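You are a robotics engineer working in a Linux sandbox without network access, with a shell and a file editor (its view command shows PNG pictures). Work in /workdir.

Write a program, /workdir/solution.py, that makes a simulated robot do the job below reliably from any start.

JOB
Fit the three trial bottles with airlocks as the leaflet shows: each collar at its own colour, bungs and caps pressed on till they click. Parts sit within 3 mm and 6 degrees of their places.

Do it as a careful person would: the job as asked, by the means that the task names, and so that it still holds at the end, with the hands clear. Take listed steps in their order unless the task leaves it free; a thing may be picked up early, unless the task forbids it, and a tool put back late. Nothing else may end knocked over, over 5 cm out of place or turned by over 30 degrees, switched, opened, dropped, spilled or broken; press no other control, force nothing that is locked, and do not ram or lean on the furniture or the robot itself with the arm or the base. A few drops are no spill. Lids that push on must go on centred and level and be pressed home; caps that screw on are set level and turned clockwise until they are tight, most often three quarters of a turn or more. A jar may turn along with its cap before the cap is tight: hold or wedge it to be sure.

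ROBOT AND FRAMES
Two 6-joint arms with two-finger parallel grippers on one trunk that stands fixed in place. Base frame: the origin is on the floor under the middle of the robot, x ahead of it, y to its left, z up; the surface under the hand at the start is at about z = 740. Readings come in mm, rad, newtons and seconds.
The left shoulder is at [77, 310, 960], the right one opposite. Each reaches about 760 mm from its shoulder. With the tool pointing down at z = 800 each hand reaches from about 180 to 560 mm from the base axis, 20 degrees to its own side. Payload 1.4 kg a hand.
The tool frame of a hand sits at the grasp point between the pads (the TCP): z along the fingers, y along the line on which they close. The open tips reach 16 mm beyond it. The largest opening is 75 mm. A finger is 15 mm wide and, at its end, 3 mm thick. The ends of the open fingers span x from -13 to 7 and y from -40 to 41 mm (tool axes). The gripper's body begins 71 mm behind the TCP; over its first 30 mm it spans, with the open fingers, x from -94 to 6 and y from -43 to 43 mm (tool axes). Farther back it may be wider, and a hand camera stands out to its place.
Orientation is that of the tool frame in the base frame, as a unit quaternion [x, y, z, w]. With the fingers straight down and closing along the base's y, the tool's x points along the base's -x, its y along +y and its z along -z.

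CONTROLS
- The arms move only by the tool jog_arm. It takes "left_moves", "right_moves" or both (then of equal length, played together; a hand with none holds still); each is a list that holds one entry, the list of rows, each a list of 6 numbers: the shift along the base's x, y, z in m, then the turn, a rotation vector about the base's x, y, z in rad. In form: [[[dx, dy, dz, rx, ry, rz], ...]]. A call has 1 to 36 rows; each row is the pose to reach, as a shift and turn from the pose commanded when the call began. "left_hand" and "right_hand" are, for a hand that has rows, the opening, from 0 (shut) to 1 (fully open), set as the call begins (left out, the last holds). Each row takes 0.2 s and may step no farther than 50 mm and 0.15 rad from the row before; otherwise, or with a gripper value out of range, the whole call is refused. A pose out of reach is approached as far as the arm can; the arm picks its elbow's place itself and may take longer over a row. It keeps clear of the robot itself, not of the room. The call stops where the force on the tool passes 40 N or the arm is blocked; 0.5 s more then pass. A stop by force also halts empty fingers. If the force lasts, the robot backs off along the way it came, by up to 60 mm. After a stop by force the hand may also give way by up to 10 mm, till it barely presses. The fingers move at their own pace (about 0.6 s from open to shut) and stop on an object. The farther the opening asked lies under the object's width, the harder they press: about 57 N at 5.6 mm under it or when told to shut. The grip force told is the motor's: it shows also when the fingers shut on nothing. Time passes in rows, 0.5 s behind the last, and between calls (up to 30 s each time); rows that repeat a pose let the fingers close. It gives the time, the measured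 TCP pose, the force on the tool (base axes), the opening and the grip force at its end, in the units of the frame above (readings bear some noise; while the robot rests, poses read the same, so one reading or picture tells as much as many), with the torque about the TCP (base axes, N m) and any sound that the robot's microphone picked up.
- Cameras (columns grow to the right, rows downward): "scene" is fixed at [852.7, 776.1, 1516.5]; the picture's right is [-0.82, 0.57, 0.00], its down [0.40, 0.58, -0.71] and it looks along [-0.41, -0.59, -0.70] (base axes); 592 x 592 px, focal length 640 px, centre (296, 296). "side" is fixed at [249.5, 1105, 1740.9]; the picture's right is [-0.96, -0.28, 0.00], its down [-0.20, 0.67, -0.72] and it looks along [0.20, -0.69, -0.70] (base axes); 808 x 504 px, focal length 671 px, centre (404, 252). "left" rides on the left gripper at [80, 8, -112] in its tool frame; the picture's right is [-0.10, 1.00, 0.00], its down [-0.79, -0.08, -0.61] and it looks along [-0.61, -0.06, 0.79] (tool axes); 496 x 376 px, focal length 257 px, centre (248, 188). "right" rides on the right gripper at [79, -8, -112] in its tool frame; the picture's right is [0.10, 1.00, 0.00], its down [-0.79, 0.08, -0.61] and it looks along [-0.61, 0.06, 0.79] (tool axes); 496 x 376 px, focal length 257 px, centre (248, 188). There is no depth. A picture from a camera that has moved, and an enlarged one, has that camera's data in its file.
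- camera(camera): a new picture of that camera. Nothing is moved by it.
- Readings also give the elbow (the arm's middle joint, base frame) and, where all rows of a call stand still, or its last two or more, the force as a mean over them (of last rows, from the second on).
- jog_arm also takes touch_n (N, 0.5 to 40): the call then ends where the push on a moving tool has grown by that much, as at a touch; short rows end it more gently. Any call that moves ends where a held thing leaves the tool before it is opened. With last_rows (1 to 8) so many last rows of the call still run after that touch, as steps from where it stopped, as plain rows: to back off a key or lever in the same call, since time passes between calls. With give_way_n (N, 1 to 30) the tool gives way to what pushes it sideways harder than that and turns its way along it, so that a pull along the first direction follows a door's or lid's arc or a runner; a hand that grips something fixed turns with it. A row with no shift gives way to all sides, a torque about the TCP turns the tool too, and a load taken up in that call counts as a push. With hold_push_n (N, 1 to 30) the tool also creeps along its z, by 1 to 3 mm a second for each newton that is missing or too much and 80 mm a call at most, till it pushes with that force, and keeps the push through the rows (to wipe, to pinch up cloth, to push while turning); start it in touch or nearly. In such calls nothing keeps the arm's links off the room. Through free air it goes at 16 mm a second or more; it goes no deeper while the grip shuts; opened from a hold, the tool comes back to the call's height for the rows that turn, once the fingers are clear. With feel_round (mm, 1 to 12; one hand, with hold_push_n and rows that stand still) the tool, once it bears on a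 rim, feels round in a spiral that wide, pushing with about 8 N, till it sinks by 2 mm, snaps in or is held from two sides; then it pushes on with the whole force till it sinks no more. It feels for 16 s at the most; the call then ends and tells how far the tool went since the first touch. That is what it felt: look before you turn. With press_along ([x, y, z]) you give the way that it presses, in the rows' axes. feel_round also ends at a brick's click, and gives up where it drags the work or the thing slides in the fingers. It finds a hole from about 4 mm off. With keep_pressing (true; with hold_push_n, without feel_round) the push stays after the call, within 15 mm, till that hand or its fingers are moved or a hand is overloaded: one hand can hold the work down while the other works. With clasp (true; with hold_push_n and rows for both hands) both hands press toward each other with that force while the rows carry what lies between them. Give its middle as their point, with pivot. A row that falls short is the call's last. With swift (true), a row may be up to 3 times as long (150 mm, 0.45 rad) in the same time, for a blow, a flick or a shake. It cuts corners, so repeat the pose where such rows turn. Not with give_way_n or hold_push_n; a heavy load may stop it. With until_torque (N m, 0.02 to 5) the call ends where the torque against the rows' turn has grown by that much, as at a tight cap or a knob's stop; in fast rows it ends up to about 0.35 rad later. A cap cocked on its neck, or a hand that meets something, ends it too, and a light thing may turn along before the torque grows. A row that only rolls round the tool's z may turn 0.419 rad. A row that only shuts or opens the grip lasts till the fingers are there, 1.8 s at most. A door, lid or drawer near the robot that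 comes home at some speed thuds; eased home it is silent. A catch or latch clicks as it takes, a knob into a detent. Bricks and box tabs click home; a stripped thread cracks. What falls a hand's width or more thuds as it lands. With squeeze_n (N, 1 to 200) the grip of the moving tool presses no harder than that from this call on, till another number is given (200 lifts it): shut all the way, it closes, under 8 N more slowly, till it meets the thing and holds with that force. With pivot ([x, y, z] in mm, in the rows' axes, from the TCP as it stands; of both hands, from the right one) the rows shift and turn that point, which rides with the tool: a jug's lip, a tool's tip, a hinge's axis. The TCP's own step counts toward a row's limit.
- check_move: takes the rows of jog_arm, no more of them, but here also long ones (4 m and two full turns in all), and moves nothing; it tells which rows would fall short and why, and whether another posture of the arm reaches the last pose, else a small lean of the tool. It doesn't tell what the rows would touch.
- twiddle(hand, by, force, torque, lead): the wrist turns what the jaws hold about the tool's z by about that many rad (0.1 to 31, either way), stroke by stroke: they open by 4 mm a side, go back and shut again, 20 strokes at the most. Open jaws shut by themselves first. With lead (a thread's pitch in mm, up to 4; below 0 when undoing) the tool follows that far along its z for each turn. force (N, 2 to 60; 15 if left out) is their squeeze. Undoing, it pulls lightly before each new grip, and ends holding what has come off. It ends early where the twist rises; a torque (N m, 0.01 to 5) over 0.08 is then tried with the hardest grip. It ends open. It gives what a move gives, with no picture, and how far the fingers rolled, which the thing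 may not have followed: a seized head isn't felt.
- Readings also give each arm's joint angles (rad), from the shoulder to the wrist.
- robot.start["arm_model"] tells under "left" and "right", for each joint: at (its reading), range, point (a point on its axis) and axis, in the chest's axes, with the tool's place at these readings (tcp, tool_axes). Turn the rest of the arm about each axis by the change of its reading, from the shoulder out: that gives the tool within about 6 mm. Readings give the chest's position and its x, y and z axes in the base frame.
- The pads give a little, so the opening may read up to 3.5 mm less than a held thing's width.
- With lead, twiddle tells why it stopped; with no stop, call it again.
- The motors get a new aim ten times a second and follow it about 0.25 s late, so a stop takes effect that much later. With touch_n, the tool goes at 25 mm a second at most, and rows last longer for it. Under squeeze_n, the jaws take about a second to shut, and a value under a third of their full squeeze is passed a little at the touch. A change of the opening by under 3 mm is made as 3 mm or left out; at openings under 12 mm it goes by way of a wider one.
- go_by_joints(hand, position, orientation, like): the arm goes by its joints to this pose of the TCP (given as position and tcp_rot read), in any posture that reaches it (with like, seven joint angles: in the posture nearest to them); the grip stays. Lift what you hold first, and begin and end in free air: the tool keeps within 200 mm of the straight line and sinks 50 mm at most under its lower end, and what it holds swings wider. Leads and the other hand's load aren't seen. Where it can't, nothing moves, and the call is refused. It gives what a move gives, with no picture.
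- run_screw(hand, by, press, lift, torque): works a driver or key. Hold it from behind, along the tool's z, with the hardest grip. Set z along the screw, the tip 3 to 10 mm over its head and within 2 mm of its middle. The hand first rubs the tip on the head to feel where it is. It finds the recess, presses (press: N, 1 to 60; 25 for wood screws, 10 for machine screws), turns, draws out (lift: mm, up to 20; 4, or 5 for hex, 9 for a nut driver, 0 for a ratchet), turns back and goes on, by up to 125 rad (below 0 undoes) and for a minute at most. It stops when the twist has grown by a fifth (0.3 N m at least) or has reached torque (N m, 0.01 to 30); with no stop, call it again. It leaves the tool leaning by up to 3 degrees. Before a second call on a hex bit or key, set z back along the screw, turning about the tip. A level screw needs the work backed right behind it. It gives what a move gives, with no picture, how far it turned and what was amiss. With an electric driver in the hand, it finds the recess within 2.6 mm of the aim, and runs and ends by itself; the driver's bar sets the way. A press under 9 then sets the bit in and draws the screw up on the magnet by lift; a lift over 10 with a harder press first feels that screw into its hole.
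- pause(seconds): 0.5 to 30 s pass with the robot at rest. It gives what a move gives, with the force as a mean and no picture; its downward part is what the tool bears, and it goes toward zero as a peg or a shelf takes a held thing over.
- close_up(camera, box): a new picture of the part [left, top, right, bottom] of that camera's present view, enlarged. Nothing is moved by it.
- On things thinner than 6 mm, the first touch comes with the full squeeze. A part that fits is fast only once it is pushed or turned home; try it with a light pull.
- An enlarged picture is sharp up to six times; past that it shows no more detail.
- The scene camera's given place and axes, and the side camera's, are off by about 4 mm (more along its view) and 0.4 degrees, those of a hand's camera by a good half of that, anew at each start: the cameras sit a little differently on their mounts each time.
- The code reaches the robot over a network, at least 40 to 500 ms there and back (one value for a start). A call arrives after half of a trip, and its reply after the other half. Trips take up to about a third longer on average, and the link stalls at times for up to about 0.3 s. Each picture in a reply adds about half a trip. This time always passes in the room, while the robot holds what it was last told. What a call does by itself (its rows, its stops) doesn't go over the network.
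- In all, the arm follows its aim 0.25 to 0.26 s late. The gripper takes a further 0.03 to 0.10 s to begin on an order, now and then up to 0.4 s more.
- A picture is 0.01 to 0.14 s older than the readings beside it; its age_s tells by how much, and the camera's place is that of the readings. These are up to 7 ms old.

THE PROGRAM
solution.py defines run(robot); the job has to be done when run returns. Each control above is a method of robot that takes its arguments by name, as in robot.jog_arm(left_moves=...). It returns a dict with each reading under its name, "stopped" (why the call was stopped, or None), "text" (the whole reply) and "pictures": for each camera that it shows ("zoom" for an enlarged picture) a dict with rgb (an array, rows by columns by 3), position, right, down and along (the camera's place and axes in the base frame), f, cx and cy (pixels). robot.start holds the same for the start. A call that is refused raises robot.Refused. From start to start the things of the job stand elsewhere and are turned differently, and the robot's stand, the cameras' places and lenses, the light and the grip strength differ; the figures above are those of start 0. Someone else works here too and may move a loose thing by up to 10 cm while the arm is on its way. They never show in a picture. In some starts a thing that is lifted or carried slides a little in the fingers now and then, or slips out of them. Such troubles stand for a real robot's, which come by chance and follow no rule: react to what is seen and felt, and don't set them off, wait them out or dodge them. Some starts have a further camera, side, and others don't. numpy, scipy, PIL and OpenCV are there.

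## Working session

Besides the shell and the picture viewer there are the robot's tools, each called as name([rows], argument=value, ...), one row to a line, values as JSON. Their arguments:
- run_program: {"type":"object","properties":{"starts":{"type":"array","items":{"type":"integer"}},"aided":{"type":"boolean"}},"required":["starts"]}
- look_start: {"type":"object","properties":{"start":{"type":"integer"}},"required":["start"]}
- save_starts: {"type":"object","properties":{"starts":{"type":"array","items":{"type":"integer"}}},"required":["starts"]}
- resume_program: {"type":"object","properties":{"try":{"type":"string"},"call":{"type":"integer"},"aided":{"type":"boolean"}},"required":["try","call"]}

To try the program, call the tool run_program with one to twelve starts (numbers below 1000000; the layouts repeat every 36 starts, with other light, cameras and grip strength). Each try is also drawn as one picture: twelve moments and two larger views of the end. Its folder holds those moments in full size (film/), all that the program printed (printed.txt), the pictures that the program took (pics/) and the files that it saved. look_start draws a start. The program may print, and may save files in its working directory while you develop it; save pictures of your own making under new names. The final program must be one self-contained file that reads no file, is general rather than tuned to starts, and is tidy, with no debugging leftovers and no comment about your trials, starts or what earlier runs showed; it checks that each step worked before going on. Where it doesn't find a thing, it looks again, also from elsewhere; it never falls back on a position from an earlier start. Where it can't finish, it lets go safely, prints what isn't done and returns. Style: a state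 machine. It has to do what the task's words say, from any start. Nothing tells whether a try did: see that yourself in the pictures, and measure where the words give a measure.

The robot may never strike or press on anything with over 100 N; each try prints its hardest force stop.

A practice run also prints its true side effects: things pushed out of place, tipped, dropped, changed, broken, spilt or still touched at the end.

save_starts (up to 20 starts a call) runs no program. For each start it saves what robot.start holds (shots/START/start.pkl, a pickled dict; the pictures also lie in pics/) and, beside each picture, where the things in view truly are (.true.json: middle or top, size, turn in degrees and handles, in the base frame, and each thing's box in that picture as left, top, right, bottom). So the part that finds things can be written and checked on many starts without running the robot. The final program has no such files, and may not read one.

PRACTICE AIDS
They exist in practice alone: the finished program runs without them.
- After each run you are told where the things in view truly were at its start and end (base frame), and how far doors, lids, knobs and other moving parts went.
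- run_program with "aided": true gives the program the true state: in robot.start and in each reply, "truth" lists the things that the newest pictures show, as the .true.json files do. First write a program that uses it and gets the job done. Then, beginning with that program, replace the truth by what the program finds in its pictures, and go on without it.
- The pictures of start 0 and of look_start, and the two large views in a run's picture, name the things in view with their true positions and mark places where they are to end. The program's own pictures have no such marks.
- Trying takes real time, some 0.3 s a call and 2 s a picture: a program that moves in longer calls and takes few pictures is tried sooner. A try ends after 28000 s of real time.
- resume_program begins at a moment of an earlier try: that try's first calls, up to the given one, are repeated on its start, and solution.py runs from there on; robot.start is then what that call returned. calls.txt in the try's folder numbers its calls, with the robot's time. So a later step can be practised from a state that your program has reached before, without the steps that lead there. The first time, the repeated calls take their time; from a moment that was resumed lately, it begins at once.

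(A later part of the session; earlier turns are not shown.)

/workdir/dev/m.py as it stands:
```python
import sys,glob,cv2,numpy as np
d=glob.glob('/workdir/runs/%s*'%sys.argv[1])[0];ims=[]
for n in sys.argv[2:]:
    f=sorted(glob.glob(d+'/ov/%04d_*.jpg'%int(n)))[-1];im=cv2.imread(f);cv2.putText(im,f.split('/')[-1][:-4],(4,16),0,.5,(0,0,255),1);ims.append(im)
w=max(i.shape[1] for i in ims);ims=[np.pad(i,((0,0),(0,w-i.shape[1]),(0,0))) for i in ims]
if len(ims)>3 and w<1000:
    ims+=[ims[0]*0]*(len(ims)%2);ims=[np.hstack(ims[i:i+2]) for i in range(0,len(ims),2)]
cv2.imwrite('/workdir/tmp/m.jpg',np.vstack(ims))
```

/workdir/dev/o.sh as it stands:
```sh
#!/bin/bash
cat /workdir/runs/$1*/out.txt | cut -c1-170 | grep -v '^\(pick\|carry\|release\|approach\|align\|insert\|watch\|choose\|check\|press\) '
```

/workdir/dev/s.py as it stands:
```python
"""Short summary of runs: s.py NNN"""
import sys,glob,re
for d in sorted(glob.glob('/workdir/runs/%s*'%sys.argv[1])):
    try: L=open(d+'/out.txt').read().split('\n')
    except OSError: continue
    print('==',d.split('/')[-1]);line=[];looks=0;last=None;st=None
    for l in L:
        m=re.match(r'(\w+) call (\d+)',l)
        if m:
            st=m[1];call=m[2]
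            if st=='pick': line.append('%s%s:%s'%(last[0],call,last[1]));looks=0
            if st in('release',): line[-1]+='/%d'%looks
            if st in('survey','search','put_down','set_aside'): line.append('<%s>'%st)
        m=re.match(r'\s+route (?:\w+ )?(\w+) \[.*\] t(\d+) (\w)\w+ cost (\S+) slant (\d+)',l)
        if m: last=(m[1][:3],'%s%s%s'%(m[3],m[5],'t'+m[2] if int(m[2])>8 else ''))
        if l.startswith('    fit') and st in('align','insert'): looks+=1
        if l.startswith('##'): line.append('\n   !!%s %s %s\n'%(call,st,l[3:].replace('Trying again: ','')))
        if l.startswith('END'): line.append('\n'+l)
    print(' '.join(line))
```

run_program(starts=[1,3,4,5,9,10])

```text
start 1: the program ran to its end; ended at 1903 s after 924 calls; force stops 0; side effects: none; picture: runs/029_start1/film.png
truly, at the start (base frame, mm): trial bottle stand middle [591.0, 207.0, 755.0], turned -83.0 degrees; amber bottle middle [611.0, 591.0, 800.0], turned 16.0 degrees; red collar middle [526.0, 486.0, 755.0], turned -87.0 degrees; airlock body middle [533.0, -168.0, 781.0], turned -174.0 degrees; airlock bell middle [654.0, -122.0, 753.0], turned 50.0 degrees; amber bottle middle [646.0, 494.0, 800.0], turned 170.0 degrees; yellow collar middle [503.0, 393.0, 755.0], turned -142.0 degrees; airlock body middle [434.0, -192.0, 758.0], turned -124.0 degrees; airlock bell middle [347.0, 62.0, 753.0], turned -110.0 degrees; amber bottle middle [651.0, 401.0, 800.0], turned -159.0 degrees; green collar middle [494.0, 588.0, 755.0], turned -35.0 degrees; airlock body middle [509.0, -34.0, 765.0], turned -92.0 degrees; airlock bell middle [647.0, -163.0, 753.0], turned 131.0 degrees; bung middle [407.0, 579.0, 762.0], turned -121.0 degrees;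 airlock cap middle [346.0, 12.0, 745.0], turned 8.0 degrees; bung middle [346.0, 482.0, 752.0], turned -31.0 degrees
truly, at the end (base frame, mm): trial bottle stand middle [591.0, 207.0, 755.0], turned -83.0 degrees; amber bottle middle [595.0, 209.0, 800.0], turned 8.0 degrees; red collar middle [584.0, 292.0, 835.0], turned -110.0 degrees; airlock body middle [585.0, 290.0, 872.0], turned -138.0 degrees; airlock bell middle [607.0, 123.0, 882.0], turned 87.0 degrees; amber bottle middle [607.0, 124.0, 800.0], turned 131.0 degrees; yellow collar middle [595.0, 209.0, 835.0], turned -149.0 degrees; airlock body middle [607.0, 124.0, 872.0], turned -163.0 degrees; airlock bell middle [584.0, 291.0, 882.0], turned -73.0 degrees; amber bottle middle [585.0, 290.0, 800.0], turned -167.0 degrees; green collar middle [606.0, 124.0, 835.0], turned -88.0 degrees; airlock body middle [595.0, 209.0, 872.0], turned 91.0 degrees; airlock bell middle [596.0, 208.0, 882.0], turned 174.0 degrees; bung middle [585.0, 290.0, 850.0], turned -159.0 degrees; airlock cap middle [607.0, 124.0, 901.0], turned 121.0 degrees; bung middle [607.0, 124.0, 850.0], turned -98.0 degrees
Trying again: the body would not go in.

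start 3: the program ran to its end; ended at 582 s after 256 calls; force stops 0; side effects: none; picture: runs/029_start3/film.png
truly, at the start (base frame, mm): trial bottle stand middle [521.0, 99.0, 755.0], turned -123.0 degrees; amber bottle middle [690.0, 494.0, 765.0], turned -91.0 degrees; red collar middle [502.0, 355.0, 755.0], turned 127.0 degrees; airlock body middle [617.0, -205.0, 771.0], turned -98.0 degrees; airlock bell middle [604.0, -93.0, 753.0], turned 179.0 degrees; amber bottle middle [596.0, 387.0, 800.0], turned -143.0 degrees; yellow collar middle [504.0, 282.0, 755.0], turned 79.0 degrees; airlock body middle [454.0, -104.0, 781.0], turned -79.0 degrees; airlock bell middle [577.0, -149.0, 763.0], turned -135.0 degrees; amber bottle middle [571.0, 304.0, 800.0], turned -90.0 degrees; green collar middle [510.0, 451.0, 755.0], turned -173.0 degrees; airlock body middle [612.0, -290.0, 771.0], turned 85.0 degrees; airlock bell middle [296.0, -110.0, 750.0], turned 86.0 degrees; bung middle [348.0, 514.0, 752.0], turned -100.0 degrees; airlock cap middle [348.0, -64.0, 755.0], turned 173.0 degrees; bung middle [355.0, 388.0, 752.0], turned 62.0 degrees
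truly, at the end (base frame, mm): trial bottle stand middle [521.0, 99.0, 755.0], turned -123.0 degrees; amber bottle middle [381.0, 161.0, 765.0], turned -45.0 degrees; red collar middle [502.0, 355.0, 755.0], turned 127.0 degrees; airlock body middle [617.0, -205.0, 771.0], turned -98.0 degrees; airlock bell middle [604.0, -93.0, 753.0], turned 179.0 degrees; amber bottle middle [570.0, 165.0, 800.0], turned -178.0 degrees; yellow collar middle [504.0, 282.0, 755.0], turned 79.0 degrees; airlock body middle [454.0, -104.0, 781.0], turned -79.0 degrees; airlock bell middle [577.0, -149.0, 763.0], turned -135.0 degrees; amber bottle middle [478.0, 26.0, 800.0], turned -124.0 degrees; green collar middle [510.0, 450.0, 755.0], turned -173.0 degrees; airlock body middle [612.0, -290.0, 771.0], turned 85.0 degrees; airlock bell middle [296.0, -110.0, 750.0], turned 86.0 degrees; bung middle [348.0, 514.0, 752.0], turned -100.0 degrees; airlock cap middle [348.0, -64.0, 755.0], turned 173.0 degrees; bung middle [355.0, 388.0, 752.0], turned 62.0 degrees
Trying again: the bottle is not where it was.
Trying again: the bottle is not where it was.
Trying again: the bottle is not where it was.
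Trying again: the bottle is not where it was.

start 4: the program ran to its end; ended at 1320 s after 734 calls; force stops 0; side effects: none; picture: runs/029_start4/film.png
truly, at the start (base frame, mm): trial bottle stand middle [359.0, 217.0, 755.0], turned -36.0 degrees; amber bottle middle [571.0, 526.0, 790.0], turned 164.0 degrees; red collar middle [403.0, 495.0, 755.0], turned -90.0 degrees; airlock body middle [261.0, 61.0, 771.0], turned -100.0 degrees; airlock bell middle [379.0, -36.0, 763.0], turned 2.0 degrees; amber bottle middle [488.0, 495.0, 800.0], turned -90.0 degrees; yellow collar middle [388.0, 379.0, 755.0], turned -48.0 degrees; airlock body middle [446.0, -149.0, 781.0], turned 76.0 degrees; airlock bell middle [390.0, 35.0, 763.0], turned 0.0 degrees; amber bottle middle [511.0, 391.0, 800.0], turned 5.0 degrees; green collar middle [387.0, 608.0, 755.0], turned 32.0 degrees; airlock body middle [491.0, 129.0, 755.0], turned 174.0 degrees; airlock bell middle [573.0, -156.0, 753.0], turned -169.0 degrees; bung middle [318.0, 608.0, 762.0], turned -136.0 degrees; airlock cap middle [332.0, -5.0, 755.0], turned -89.0 degrees; bung middle [302.0, 468.0, 762.0], turned -67.0 degrees
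truly, at the end (base frame, mm): trial bottle stand middle [360.0, 217.0, 755.0], turned -36.0 degrees; amber bottle middle [363.0, 219.0, 800.0], turned 110.0 degrees; red collar middle [296.0, 270.0, 835.0], turned -125.0 degrees; airlock body middle [294.0, 270.0, 872.0], turned -44.0 degrees; airlock bell middle [294.0, 269.0, 882.0], turned 42.0 degrees; amber bottle middle [295.0, 269.0, 800.0], turned -126.0 degrees; yellow collar middle [363.0, 220.0, 835.0], turned -84.0 degrees; airlock body middle [429.0, 171.0, 872.0], turned 100.0 degrees; airlock bell middle [361.0, 219.0, 882.0], turned 27.0 degrees; amber bottle middle [429.0, 171.0, 800.0], turned -32.0 degrees; green collar middle [430.0, 171.0, 835.0], turned 118.0 degrees; airlock body middle [362.0, 220.0, 872.0], turned 148.0 degrees; airlock bell middle [429.0, 171.0, 882.0], turned -114.0 degrees; bung middle [429.0, 171.0, 850.0], turned 159.0 degrees; airlock cap middle [362.0, 220.0, 901.0], turned -64.0 degrees; bung middle [295.0, 269.0, 850.0], turned -102.0 degrees
Trying again: the bottle is not where it was.
Trying again: the body would not stay in place.

start 5: the program ran to its end; ended at 1096 s after 740 calls; force stops 0; side effects: none; picture: runs/029_start5/film.png
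truly, at the start (base frame, mm): trial bottle stand middle [433.0, 77.0, 755.0], turned 155.0 degrees; amber bottle middle [542.0, 435.0, 800.0], turned 176.0 degrees; red collar middle [445.0, 335.0, 755.0], turned 84.0 degrees; airlock body middle [471.0, -311.0, 781.0], turned 120.0 degrees; airlock bell middle [600.0, -324.0, 753.0], turned 78.0 degrees; amber bottle middle [549.0, 350.0, 800.0], turned -157.0 degrees; yellow collar middle [453.0, 274.0, 755.0], turned -85.0 degrees; airlock body middle [452.0, -95.0, 771.0], turned 75.0 degrees; airlock bell middle [305.0, -205.0, 753.0], turned 104.0 degrees; amber bottle middle [526.0, 262.0, 800.0], turned 111.0 degrees; green collar middle [394.0, 453.0, 755.0], turned -22.0 degrees; airlock body middle [368.0, -343.0, 771.0], turned 4.0 degrees; airlock bell middle [624.0, -129.0, 753.0], turned 99.0 degrees; bung middle [323.0, 410.0, 762.0], turned -166.0 degrees; airlock cap middle [343.0, -112.0, 753.0], turned -165.0 degrees; bung middle [338.0, 331.0, 762.0], turned -59.0 degrees
truly, at the end (base frame, mm): trial bottle stand middle [433.0, 77.0, 755.0], turned 155.0 degrees; amber bottle middle [506.0, 37.0, 800.0], turned 137.0 degrees; red collar middle [507.0, 37.0, 835.0], turned 41.0 degrees; airlock body middle [431.0, 73.0, 872.0], turned 170.0 degrees; airlock bell middle [430.0, 74.0, 882.0], turned 127.0 degrees; amber bottle middle [354.0, 110.0, 800.0], turned 163.0 degrees; yellow collar middle [431.0, 74.0, 835.0], turned -20.0 degrees; airlock body middle [354.0, 110.0, 872.0], turned 78.0 degrees; airlock bell middle [353.0, 110.0, 882.0], turned 129.0 degrees; amber bottle middle [431.0, 73.0, 800.0], turned 70.0 degrees; green collar middle [354.0, 109.0, 835.0], turned -61.0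 degrees; airlock body middle [506.0, 37.0, 872.0], turned 73.0 degrees; airlock bell middle [507.0, 37.0, 882.0], turned 137.0 degrees; bung middle [431.0, 73.0, 850.0], turned 138.0 degrees; airlock cap middle [354.0, 110.0, 901.0], turned -148.0 degrees; bung middle [506.0, 37.0, 850.0], turned -54.0 degrees
Trying again: the body slipped out of the grip.

start 9: the program ran to its end; ended at 1048 s after 586 calls; force stops 0; side effects: trial bung2 is still touched; picture: runs/029_start9/film.png
truly, at the start (base frame, mm): trial bottle stand middle [430.0, 143.0, 755.0], turned -80.0 degrees; amber bottle middle [700.0, 539.0, 765.0], turned 91.0 degrees; red collar middle [474.0, 474.0, 755.0], turned 2.0 degrees; airlock body middle [449.0, -107.0, 781.0], turned -176.0 degrees; airlock bell middle [661.0, -94.0, 750.0], turned 89.0 degrees; amber bottle middle [662.0, 454.0, 790.0], turned 140.0 degrees; yellow collar middle [536.0, 347.0, 755.0], turned -15.0 degrees; airlock body middle [507.0, -79.0, 766.0], turned -90.0 degrees; airlock bell middle [645.0, 19.0, 750.0], turned -31.0 degrees; amber bottle middle [711.0, 354.0, 783.0], turned 86.0 degrees; green collar middle [547.0, 540.0, 755.0], turned 73.0 degrees; airlock body middle [523.0, -173.0, 781.0], turned -1.0 degrees; airlock bell middle [649.0, -195.0, 753.0], turned -178.0 degrees; bung middle [421.0, 547.0, 762.0], turned 10.0 degrees; airlock cap middle [349.0, -33.0, 745.0], turned 140.0 degrees; bung middle [369.0, 423.0, 754.0], turned -58.0 degrees
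truly, at the end (base frame, mm): trial bottle stand middle [430.0, 143.0, 755.0], turned -80.0 degrees; amber bottle middle [434.0, 143.0, 800.0], turned 146.0 degrees; red collar middle [419.0, 226.0, 835.0], turned -18.0 degrees; airlock body middle [449.0, -107.0, 781.0], turned -176.0 degrees; airlock bell middle [661.0, -94.0, 750.0], turned 89.0 degrees; amber bottle middle [450.0, 60.0, 800.0], turned 88.0 degrees; yellow collar middle [434.0, 143.0, 835.0], turned -77.0 degrees; airlock body middle [507.0, -79.0, 766.0], turned -90.0 degrees; airlock bell middle [645.0, 19.0, 750.0], turned -31.0 degrees; amber bottle middle [419.0, 227.0, 800.0], turned 17.0 degrees; green collar middle [451.0, 59.0, 835.0], turned 7.0 degrees; airlock body middle [523.0, -173.0, 781.0], turned -1.0 degrees; airlock bell middle [649.0, -195.0, 753.0], turned -178.0 degrees; bung middle [450.0, 60.0, 850.0], turned -54.0 degrees; airlock cap middle [349.0, -33.0, 745.0], turned 140.0 degrees; bung middle [419.0, 227.0, 850.0], turned -151.0 degrees
Trying again: the bottle is not where it was.
Trying again: the bottle is not where it was.
Trying again: the bottle is not where it was.
Trying again: the bottle for the bung is not where it was.
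Trying again: the bung is not where it was.
Trying again: the bung is not where it was.
Trying again: the bung is not where it was.
Trying again: the bung sits badly in the grip.

start 10: the program ran to its end; ended at 1224 s after 763 calls; force stops 0; side effects: none; picture: runs/029_start10/film.png
truly, at the start (base frame, mm): trial bottle stand middle [492.0, 185.0, 755.0], turned 38.0 degrees; amber bottle middle [571.0, 593.0, 800.0], turned -8.0 degrees; red collar middle [503.0, 495.0, 755.0], turned -90.0 degrees; airlock body middle [498.0, -194.0, 771.0], turned 156.0 degrees; airlock bell middle [353.0, -63.0, 753.0], turned 50.0 degrees; amber bottle middle [566.0, 479.0, 800.0], turned -179.0 degrees; yellow collar middle [503.0, 415.0, 755.0], turned -90.0 degrees; airlock body middle [487.0, -35.0, 781.0], turned 61.0 degrees; airlock bell middle [669.0, -107.0, 753.0], turned 80.0 degrees; amber bottle middle [588.0, 413.0, 800.0], turned -90.0 degrees; green collar middle [503.0, 575.0, 755.0], turned -90.0 degrees; airlock body middle [662.0, -188.0, 771.0], turned 119.0 degrees; airlock bell middle [445.0, 12.0, 763.0], turned -24.0 degrees; bung middle [349.0, 531.0, 752.0], turned -133.0 degrees; airlock cap middle [361.0, 16.0, 751.0], turned 147.0 degrees; bung middle [447.0, 471.0, 762.0], turned 175.0 degrees
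truly, at the end (base frame, mm): trial bottle stand middle [492.0, 185.0, 755.0], turned 38.0 degrees; amber bottle middle [423.0, 137.0, 800.0], turned -60.0 degrees; red collar middle [423.0, 136.0, 835.0], turned -166.0 degrees; airlock body middle [424.0, 137.0, 872.0], turned -167.0 degrees; airlock bell middle [488.0, 188.0, 882.0], turned 88.0 degrees; amber bottle middle [556.0, 240.0, 800.0], turned 161.0 degrees; yellow collar middle [489.0, 189.0, 835.0], turned 143.0 degrees; airlock body middle [556.0, 240.0, 872.0], turned 105.0 degrees; airlock bell middle [556.0, 240.0, 882.0], turned 41.0 degrees; amber bottle middle [489.0, 189.0, 800.0], turned -81.0 degrees; green collar middle [556.0, 241.0, 835.0], turned -126.0 degrees; airlock body middle [489.0, 189.0, 872.0], turned 158.0 degrees; airlock bell middle [424.0, 137.0, 882.0], turned 2.0 degrees; bung middle [423.0, 137.0, 850.0], turned 175.0 degrees; airlock cap middle [424.0, 137.0, 901.0], turned 23.0 degrees; bung middle [489.0, 189.0, 850.0], turned 139.0 degrees
Trying again: the body is not where it was.
```

```bash
cd /workdir; sort -n tmp/mem.txt | tail -1; python3 dev/s.py 029
```

```text
2703
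== 029_start1
<survey> bot81:l35/4 bot109:l35/9 bot156:l45/4 col182:l23/4 col208:l23/4 col234:l35/4 bun261:l23/4 bun299:l35/9 bun354:l35/13 bod422:l45/5 bod459:r65t67/5 bod496:l36t89 
   !!568 insert the body would not go in.
 <set_aside> <put_down> bod591:l65t90 <put_down> bod608:l54t89/4 bel641:l35/5 bel680:r35 <put_down> bel696:l35/4 bel734:r35 <put_down> bel750:l45/3 cap780:l36t23/6 cap827:l35/5 cap872:l35/7 
END fitted 18 hitches 0 real=2027 cpu=339
== 029_start10
<survey> bot82:l23/6 bot116:l23/4 bot142:l35/4 col168:l0/4 col194:l0/6 col225:l23/4 bun251:l11/3 bun282:l11/7 bun332:l45t66/7 
   !!377 approach the body is not where it was.
 <search> bod393:r35/12 bod461:r54/7 bod508:l53t88/4 bel536:l11/3 bel565:l23/3 bel594:r45 <put_down> bel610:l23/3 cap639:l11t17/4 cap680:l11/5 cap725:l35/4 
END fitted 18 hitches 0 real=1501 cpu=264
== 029_start3
<survey> bot82:l23/5 bot113:l23/4 bot141:l130t89 <put_down> 
   !!153 approach the bottle is not where it was.
 <search> 
   !!165 approach the bottle is not where it was.
 <survey> 
   !!208 approach the bottle is not where it was.
 <survey> 
   !!251 approach the bottle is not where it was.
 
END fitted 2 hitches 4 real=708 cpu=188
== 029_start4
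<survey> 
   !!77 approach the bottle is not where it was.
 <search> bot93:l11/4 bot120:l11/5 bot149:l35/16 col217:l0/4 col243:l0/4 col269:l0/4 bun295:l0/4 bun331:l11/4 bun366:l0/4 bod401:l11/4 bod429:l35/3 bod456:l90t89 <put_down> 
   !!468 approach the body would not stay in place.
 <search> bod495:l54t89/5 bel527:l11/4 bel556:l11/3 bel581:r45/4 cap620:l11/6 cap663:l11/3 cap701:l23/4 
END fitted 18 hitches 0 real=1510 cpu=256
== 029_start5
<survey> bot81:l11/5 bot112:l11/5 bot141:l23/4 col167:l0/5 col195:l0/4 col221:l23/5 bun252:l0/7 bun297:l11/4 bun336:l23/4 bod373:l23/5 bod412:r35/5 bod449:r35 
   !!449 pick the body slipped out of the grip.
 <search> bod472:r35/12 bel528:l23/3 bel559:r35/3 bel588:r45/3 cap617:l12t27/4 cap658:r35/5 cap700:r35/5 
END fitted 18 hitches 0 real=1330 cpu=231
== 029_start9
<survey> bot80:l35/8 
   !!119 approach the bottle is not where it was.
 <search> bot135:l105t66 <put_down> bot150:l65t92/4 bot176:l130t89 <put_down> 
   !!187 approach the bottle is not where it was.
 <search> 
   !!201 approach the bottle is not where it was.
 <survey> bot249:l65t92/4 col277:l0/5 col307:l0/4 col333:l23/4 bun359:l11/4 bun396:l65t61 
   !!425 insert the bottle for the bung is not where it was.
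 <set_aside> <put_down> bun441:l11t61/4 
   !!472 approach the bung is not where it was.
 <search> 
   !!485 approach the bung is not where it was.
 <survey> 
   !!529 approach the bung is not where it was.
 <survey> bun580:l117t119 
   !!584 carry the bung sits badly in the grip.
 
END fitted 8 hitches 4 real=1375 cpu=405
```

```bash
cd /workdir; dev/o.sh 029_start3 | sed -n '/route bottle.*t89/,$p' | cut -c1-200 | head -40; python3 dev/m.py 029_start3 153 165 208
```

```text
    route bottle [694.8 497.4 766.4] t89 left cost 22.2 slant 130 tilt 42 back 101 trim [ 2.9  2.2 -0.5] -> [  0.7   0.7   0.  371.6 176.2 765.9]
    regard 147 bottle m0.47 d [3.4 0.  5.1 0.2 6.2 0.2]
put_down call 149 t=364 real=490 cpu=113
    route bottle [371.6 176.2 765.9] t89 left cost 10.9 slant 65 tilt 24 back 66 trim [0. 0. 0.] -> ('bottle', 'yellow')
    fit 157 bottle m0.33/1291 d [-0.2 -0.2 -0.5 -0.8  0.3 -0.3]
## Trying again: the bottle is not where it was.
recover call 157 t=379 real=502 cpu=114
search call 157 t=379 real=502 cpu=114
    found 6 bottle [382 160 766] t89 0.53
    route bottle [382.2 160.3 765.9] t89 left cost 10.9 slant 65 tilt 24 back 66 trim [0. 0. 0.] -> ('bottle', 'yellow')
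    fit 169 bottle m0.36/1293 d [-0.  -0.1 -0.1 -0.4  0.1 -0.1]
## Trying again: the bottle is not where it was.
recover call 169 t=398 real=519 cpu=117
survey call 169 t=398 real=519 cpu=117
    found 31 bottle [379 167 766] t90 0.44; red collar [501 358 755] t0 0.66; yellow collar [502 284 755] t0 0.69; green collar [509 455 755] t0 0.64; bell [601 -93 753] 
    route bottle [378.9 167.4 766. ] t90 left cost 10.9 slant 65 tilt 25 back 66 trim [0. 0. 0.] -> ('bottle', 'yellow')
    fit 212 bottle m0.38/1302 d [-0.1 -0.1 -0.3 -0.5  0.2 -0.2]
## Trying again: the bottle is not where it was.
recover call 212 t=487 real=609 cpu=153
survey call 212 t=487 real=609 cpu=153
    found 31 bottle [380 165 766] t91 0.44; red collar [501 358 755] t0 0.65; yellow collar [502 284 755] t0 0.69; green collar [509 455 755] t0 0.64; bell [600 -93 753] 
    route bottle [379.8 165.4 766.1] t91 left cost 10.9 slant 65 tilt 26 back 66 trim [0. 0. 0.] -> ('bottle', 'yellow')
    fit 255 bottle m0.37/1413 d [ 0.2  0.2 -0.6 -0.7  0.1 -0.2]
## Trying again: the bottle is not where it was.
    route bottle [379.8 165.4 766.1] t91 left cost 10.9 slant 65 tilt 26 back 66 trim [0. 0. 0.] -> ('bottle', 'yellow')
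finish call 255 t=576 real=706 cpu=188
END fitted 2 hitches 4 real=708 cpu=188Traceback (most recent call last):
  File "/workdir/dev/m.py", line 4, in <module>
    f=sorted(glob.glob(d+'/ov/%04d_*.jpg'%int(n)))[-1];im=cv2.imread(f);cv2.putText(im,f.split('/')[-1][:-4],(4,16),0,.5,(0,0,255),1);ims.append(im)
      ~~~~~~~~~~~~~~~~~~~~~~~~~~~~~~~~~~~~~~~~~~~~^^^^
IndexError: list index out of range
```

View /workdir/tmp/m.jpg

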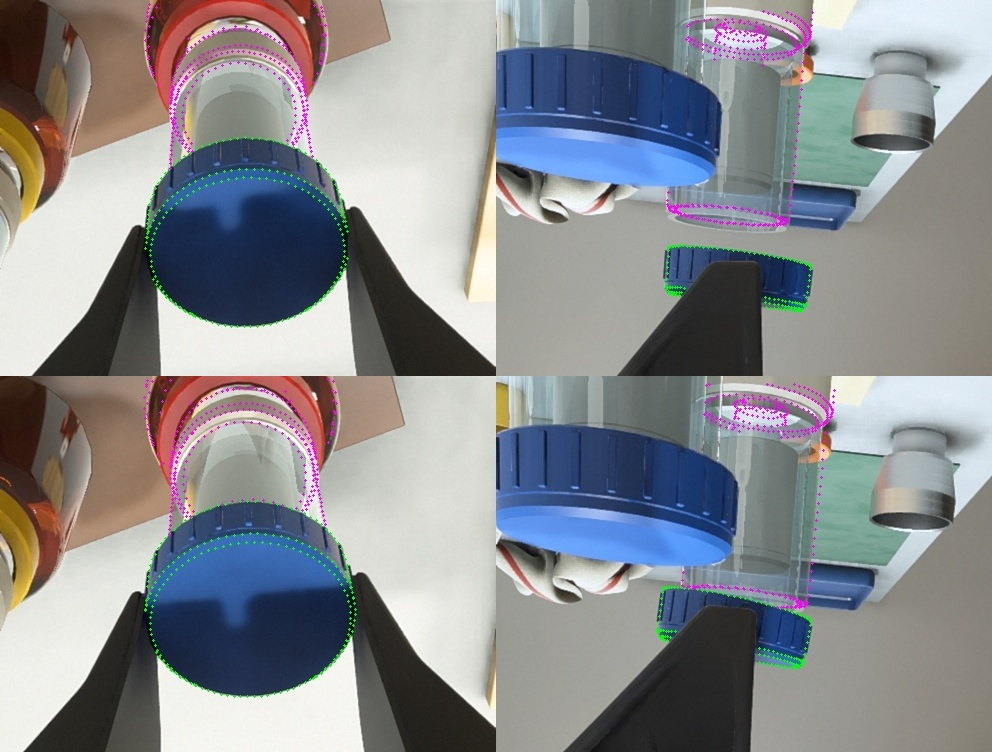

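```bash
cd /workdir; sed -i "s|f=sorted(glob.glob(d+'/ov/%04d_\*.jpg'%int(n)))\[-1\]|f=[x for x in sorted(glob.glob(d+'/ov/*.jpg')) if int(x.split('/')[-1][:4])>=int(n)][0]|" dev/m.py; cat > dev/st.py <<'X'
import sys,glob,re,collections
A=collections.defaultdict(list)
for pre in sys.argv[1:]:
  for d in sorted(glob.glob('/workdir/runs/%s*/out.txt'%pre)):
    for l in open(d):
        m=re.match(r'(\w+) call (\d+)',l)
        if m: st=m[1]
        m=re.match(r'    fit (\d+) (?:\w+ )??(\w+) m([\d.]+)/(\d+) (?:(\w+) m([\d.]+))?',l)
        if m:
            s={'align':'held','insert':'held','press':'seated','check':'seated'}.get(st,st);tag='%s:%s'%(d.split('/')[-2].replace('_start','s'),m[1])
            A[s,m[2]].append((float(m[3]),tag))
            if m[5]: A['base for',m[2]].append((float(m[6]),tag))
for k in sorted(A):
    v=sorted(A[k]);print(*k,len(v),'med',v[len(v)//2][0],'low',*['%.2f(%s)'%x for x in v[:5]])
X
python3 dev/st.py 029; python3 dev/m.py 029_start3 157; cp tmp/m.jpg tmp/m1.jpg; python3 dev/m.py 029_start9 425 472 529 580; python3 -c "
import cv2,numpy as np
a=cv2.imread('tmp/m1.jpg');b=cv2.imread('tmp/m.jpg');w=max(a.shape[1],b.shape[1]);cv2.imwrite('tmp/m.jpg',np.vstack([np.pad(i,((0,0),(0,w-i.shape[1]),(0,0))) for i in (a,b)]))"; dev/o.sh 029_start9 | sed -n '/fit 39[0-9]/,$p' | grep -v jog | cut -c1-150
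```

```text
approach bell 16 med 0.76 low 0.51(029s1:696) 0.60(029s1:730) 0.65(029s1:641) 0.72(029s10:565) 0.73(029s1:680)
approach body 24 med 0.37 low 0.13(029s10:381) 0.31(029s4:471) 0.32(029s5:472) 0.33(029s5:449) 0.33(029s5:468)
approach bottle 30 med 0.45 low 0.33(029s3:157) 0.36(029s3:169) 0.36(029s9:193) 0.37(029s3:255) 0.37(029s9:124)
approach bung 20 med 0.67 low 0.27(029s9:477) 0.40(029s9:537) 0.41(029s9:489) 0.47(029s9:580) 0.49(029s9:533)
approach cap 14 med 0.77 low 0.71(029s10:639) 0.75(029s4:616) 0.75(029s4:663) 0.75(029s4:701) 0.76(029s10:680)
approach collar 15 med 0.73 low 0.66(029s9:333) 0.67(029s5:221) 0.70(029s10:225) 0.71(029s5:167) 0.72(029s5:195)
base for bell 53 med 0.38 low 0.29(029s5:578) 0.32(029s5:574) 0.33(029s10:621) 0.33(029s4:540) 0.33(029s5:570)
base for body 106 med 0.41 low 0.22(029s1:527) 0.22(029s1:530) 0.22(029s1:533) 0.22(029s1:536) 0.22(029s1:552)
base for bottle 112 med 0.64 low 0.48(029s10:138) 0.48(029s5:156) 0.48(029s5:159) 0.50(029s4:207) 0.53(029s5:153)
base for bung 114 med 0.47 low 0.19(029s9:428) 0.28(029s9:414) 0.30(029s1:395) 0.32(029s1:401) 0.33(029s10:292)
base for cap 82 med 0.39 low 0.32(029s10:658) 0.33(029s10:746) 0.33(029s5:671) 0.33(029s5:677) 0.34(029s1:808)
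base for collar 80 med 0.52 low 0.40(029s1:197) 0.43(029s1:244) 0.43(029s5:185) 0.44(029s1:257) 0.44(029s5:244)
held bell 41 med 0.66 low 0.44(029s4:546) 0.51(029s10:629) 0.54(029s4:572) 0.55(029s4:569) 0.55(029s5:541)
held body 94 med 0.37 low 0.26(029s10:410) 0.27(029s5:402) 0.28(029s10:435) 0.29(029s10:478) 0.29(029s1:511)
held bottle 95 med 0.43 low 0.20(029s4:192) 0.24(029s4:185) 0.24(029s4:189) 0.29(029s4:172) 0.31(029s4:164)
held bung 86 med 0.59 low 0.38(029s10:361) 0.45(029s10:350) 0.46(029s1:314) 0.46(029s1:392) 0.47(029s1:281)
held cap 58 med 0.65 low 0.52(029s1:897) 0.54(029s5:674) 0.55(029s10:695) 0.55(029s5:671) 0.56(029s1:885)
held collar 65 med 0.69 low 0.58(029s10:234) 0.58(029s10:237) 0.60(029s9:351) 0.61(029s10:243) 0.61(029s9:342)
seated bell 12 med 0.76 low 0.64(029s5:583) 0.69(029s10:560) 0.69(029s4:576) 0.70(029s10:634) 0.71(029s4:551)
seated body 12 med 0.37 low 0.33(029s10:456) 0.34(029s4:451) 0.34(029s5:444) 0.36(029s10:503) 0.36(029s5:407)
seated bottle 17 med 0.44 low 0.37(029s10:112) 0.41(029s4:212) 0.42(029s3:109) 0.43(029s10:164) 0.44(029s1:105)
seated bung 28 med 0.7 low 0.65(029s4:362) 0.66(029s10:377) 0.66(029s4:355) 0.67(029s10:279) 0.67(029s10:321)
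seated cap 24 med 0.74 low 0.67(029s1:915) 0.71(029s5:695) 0.72(029s10:762) 0.72(029s1:868) 0.73(029s10:669)
seated collar 15 med 0.71 low 0.63(029s5:248) 0.65(029s1:257) 0.65(029s9:355) 0.67(029s10:247) 0.67(029s1:204)
    fit 392 bung m0.76/683 bottle m0.52/687 rel [-0.1 -0.  -0.2] 0.1 deg base [ 1.3 -2.5  1.9] 0.2
    route bung [369.9 417.2 754. ] t61 left cost 7.3 slant 65 tilt 3 back 60 trim [0. 0. 0.] -> ('bung', 'yellow')
    fit 396 bung m0.64/778 d [-0.  -0.  -0.  -0.   0.  -0.1]
    route bung [369.9 417.2 754.8] t61 left cost 7.4 slant 65 tilt 3 back 60 trim [ 1.7 -0.8  0.3] -> ('bung', 'yellow')
    regard 401 bung m0.77 d [ 2.2  0.5 -2.4  0.2 -1.1  0.1]
    fit 405 bung m0.84/556 bottle m0.35/701 rel [-2.4  2.8 25.9] 1.3 deg base [-2.8 -1.9  0.3] 0.3
    fit 408 bung m0.85/546 bottle m0.36/583 rel [-0.7  1.5 19.8] 0.3 deg base [-3.  -2.6 -0.4] 0.5
    fit 411 bung m0.84/561 bottle m0.40/579 rel [ 0.1 -0.7 21.2] 0.7 deg base [-2.9 -1.9 -0.9] 0.5
    fit 414 bung m0.86/555 bottle m0.28/248 rel [ 5.1 -5.1  1.9] 0.3 deg base [0.8 3.3 2.9] 0.3
    fit 419 bung m0.76/428 bottle m0.37/871 rel [-2.7  3.3 22.4] 0.7 deg base [-3.2 -0.8  3.1] 0.3
    fit 422 bung m0.79/426 bottle m0.43/836 rel [-1.1  1.5 20.9] 0.9 deg base [-2.7 -1.4  2.5] 0.6
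    fit 425 bung m0.81/431 bottle m0.45/760 rel [-0.5 -0.2 18.2] 0.7 deg base [-2.7 -1.2  2.4] 0.7
    fit 428 bung m0.82/424 bottle m0.19/401 rel [  4.5 -10.6   4.9] 0.2 deg base [5.4 5.  3.3] 0.4
## Trying again: the bottle for the bung is not where it was.
recover call 428 t=752 real=1016 cpu=263
set_aside call 428 t=752 real=1016 cpu=263
    regard 430 bung m0.85 d [-0.  -0.2 -0.3 -0.  -0.2 -0.1]
put_down call 433 t=772 real=1042 cpu=264
    route bung [449.6 394.8 764.1] t61 left cost 3.4 slant 12 tilt 50 back 51 trim [0. 0. 0.] -> ('bung', 'red')
    fit 441 bung m0.72/751 d [-0.1 -0.   0.   0.4  0.1 -0.3]
    route bung [449.6 394.8 763.9] t61 left cost 3.5 slant 11 tilt 49 back 51 trim [-0.9 -2.2 -3.2] -> ('bung', 'red')
    regard 446 bung m0.81 d [ 1.2 -0.2 -0.5  0.5  0.4 -0.1]
    fit 450 bung m0.77/330 bottle m0.54/1004 rel [ 4.3 -1.4 29.7] 1.2 deg base [-0.9  2.7  0.9] 0.8
    fit 453 bung m0.79/328 bottle m0.54/800 rel [-1.8  1.3 19.2] 1.1 deg base [-0.9  2.7  0.8] 0.6
    fit 456 bung m0.79/327 bottle m0.53/865 rel [-1.4 -0.5 21.8] 0.3 deg base [-1.1  2.   0.7] 0.7
    regard 459 bung m0.78 d [-0.5  0.1 -0.1  0.1 -3.7  0.1]
    fit 459 bung m0.79/330 bottle m0.63/481 rel [-1.6  0.7  3.4] 2.7 deg base [-0.7  3.7  1.5] 0.6
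    fit 465 bung m0.73/686 bottle m0.57/729 rel [-0.2  0.3  1. ] 0.9 deg base [-0.3  1.8  0.7] 0.9
    fit 472 bung m0.72/687 bottle m0.60/685 rel [ 0.2  0.  -0.3] 0.2 deg base [-0.8  2.9  1. ] 0.1
    route bung [498.2 -91.5 770.4] t123 right cost 42.8 slant 90 tilt 36 back 53 trim [0. 0. 0.] -> [ -0.7   0.7   0.  554.6  94.8 757. ]
    fit 477 bung m0.27/591 d [-0.3  0.3 -0.1  0.4 -0.6  1.2]
## Trying again: the bung is not where it was.
recover call 477 t=862 real=1137 cpu=290
search call 477 t=862 real=1137 cpu=290
    found 6 bung [496 -85 764] t55 0.42
    route bung [495.6 -84.5 764.4] t55 right cost 6.7 slant 65 tilt 15 back 57 trim [0. 0. 0.] -> ('bung', 'yellow')
    fit 489 bung m0.41/622 d [ 0.3  0.6 -1.  -0.6  0.2 -0.3]
## Trying again: the bung is not where it was.
recover call 489 t=886 real=1161 cpu=300
survey call 490 t=889 real=1163 cpu=300
    found 31 bell [ 659 -106  751] t94 0.60; bell [644   8 751] t91 0.61; bell [ 648 -206  753] t0 0.66; bung [496 -88 764] t59 0.40; body [ 447 -115 
    route bung [495.7 -87.8 764. ] t59 right cost 6.4 slant 65 tilt 5 back 64 trim [0. 0. 0.] -> ('bung', 'yellow')
    fit 533 bung m0.49/613 d [-0.  -0.9  1.8 -0.2  0.2 -0.2]
    fit 537 bung m0.40/558 d [ 0.1  0.1 -0.3  0.   0.1 -0. ]
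## Trying again: the bung is not where it was.
recover call 537 t=964 real=1287 cpu=369
survey call 537 t=964 real=1287 cpu=369
    found 31 bell [ 657 -102  750] t88 0.52; bell [640  10 751] t86 0.58; bell [ 645 -202  753] t0 0.61; bung [454 291 760] t119 0.54; body [482 -87 7
    route bung [453.8 290.7 760.3] t119 left cost 19.7 slant 117 tilt 1 back 64 trim [0. 0. 0.] -> [ -0.   -1.    0.  449.6 469.8 767. ]
    fit 580 bung m0.47/653 d [-0.  -0.1  0.3 -0.  -0.   0.1]
    route bung [453.8 290.7 760.3] t119 left cost 19.9 slant 117 tilt 1 back 64 trim [-0.2 -0.5  2.8] -> [ -0.   -1.    0.  449.6 469.8 767. ]
    regard 585 bung m0.72 d [ 1.8  0.4 -3.7  0.  -3.6 -0. ]
## Trying again: the bung sits badly in the grip.
finish call 585 t=1044 real=1371 cpu=405
END fitted 8 hitches 4 real=1375 cpu=405
```

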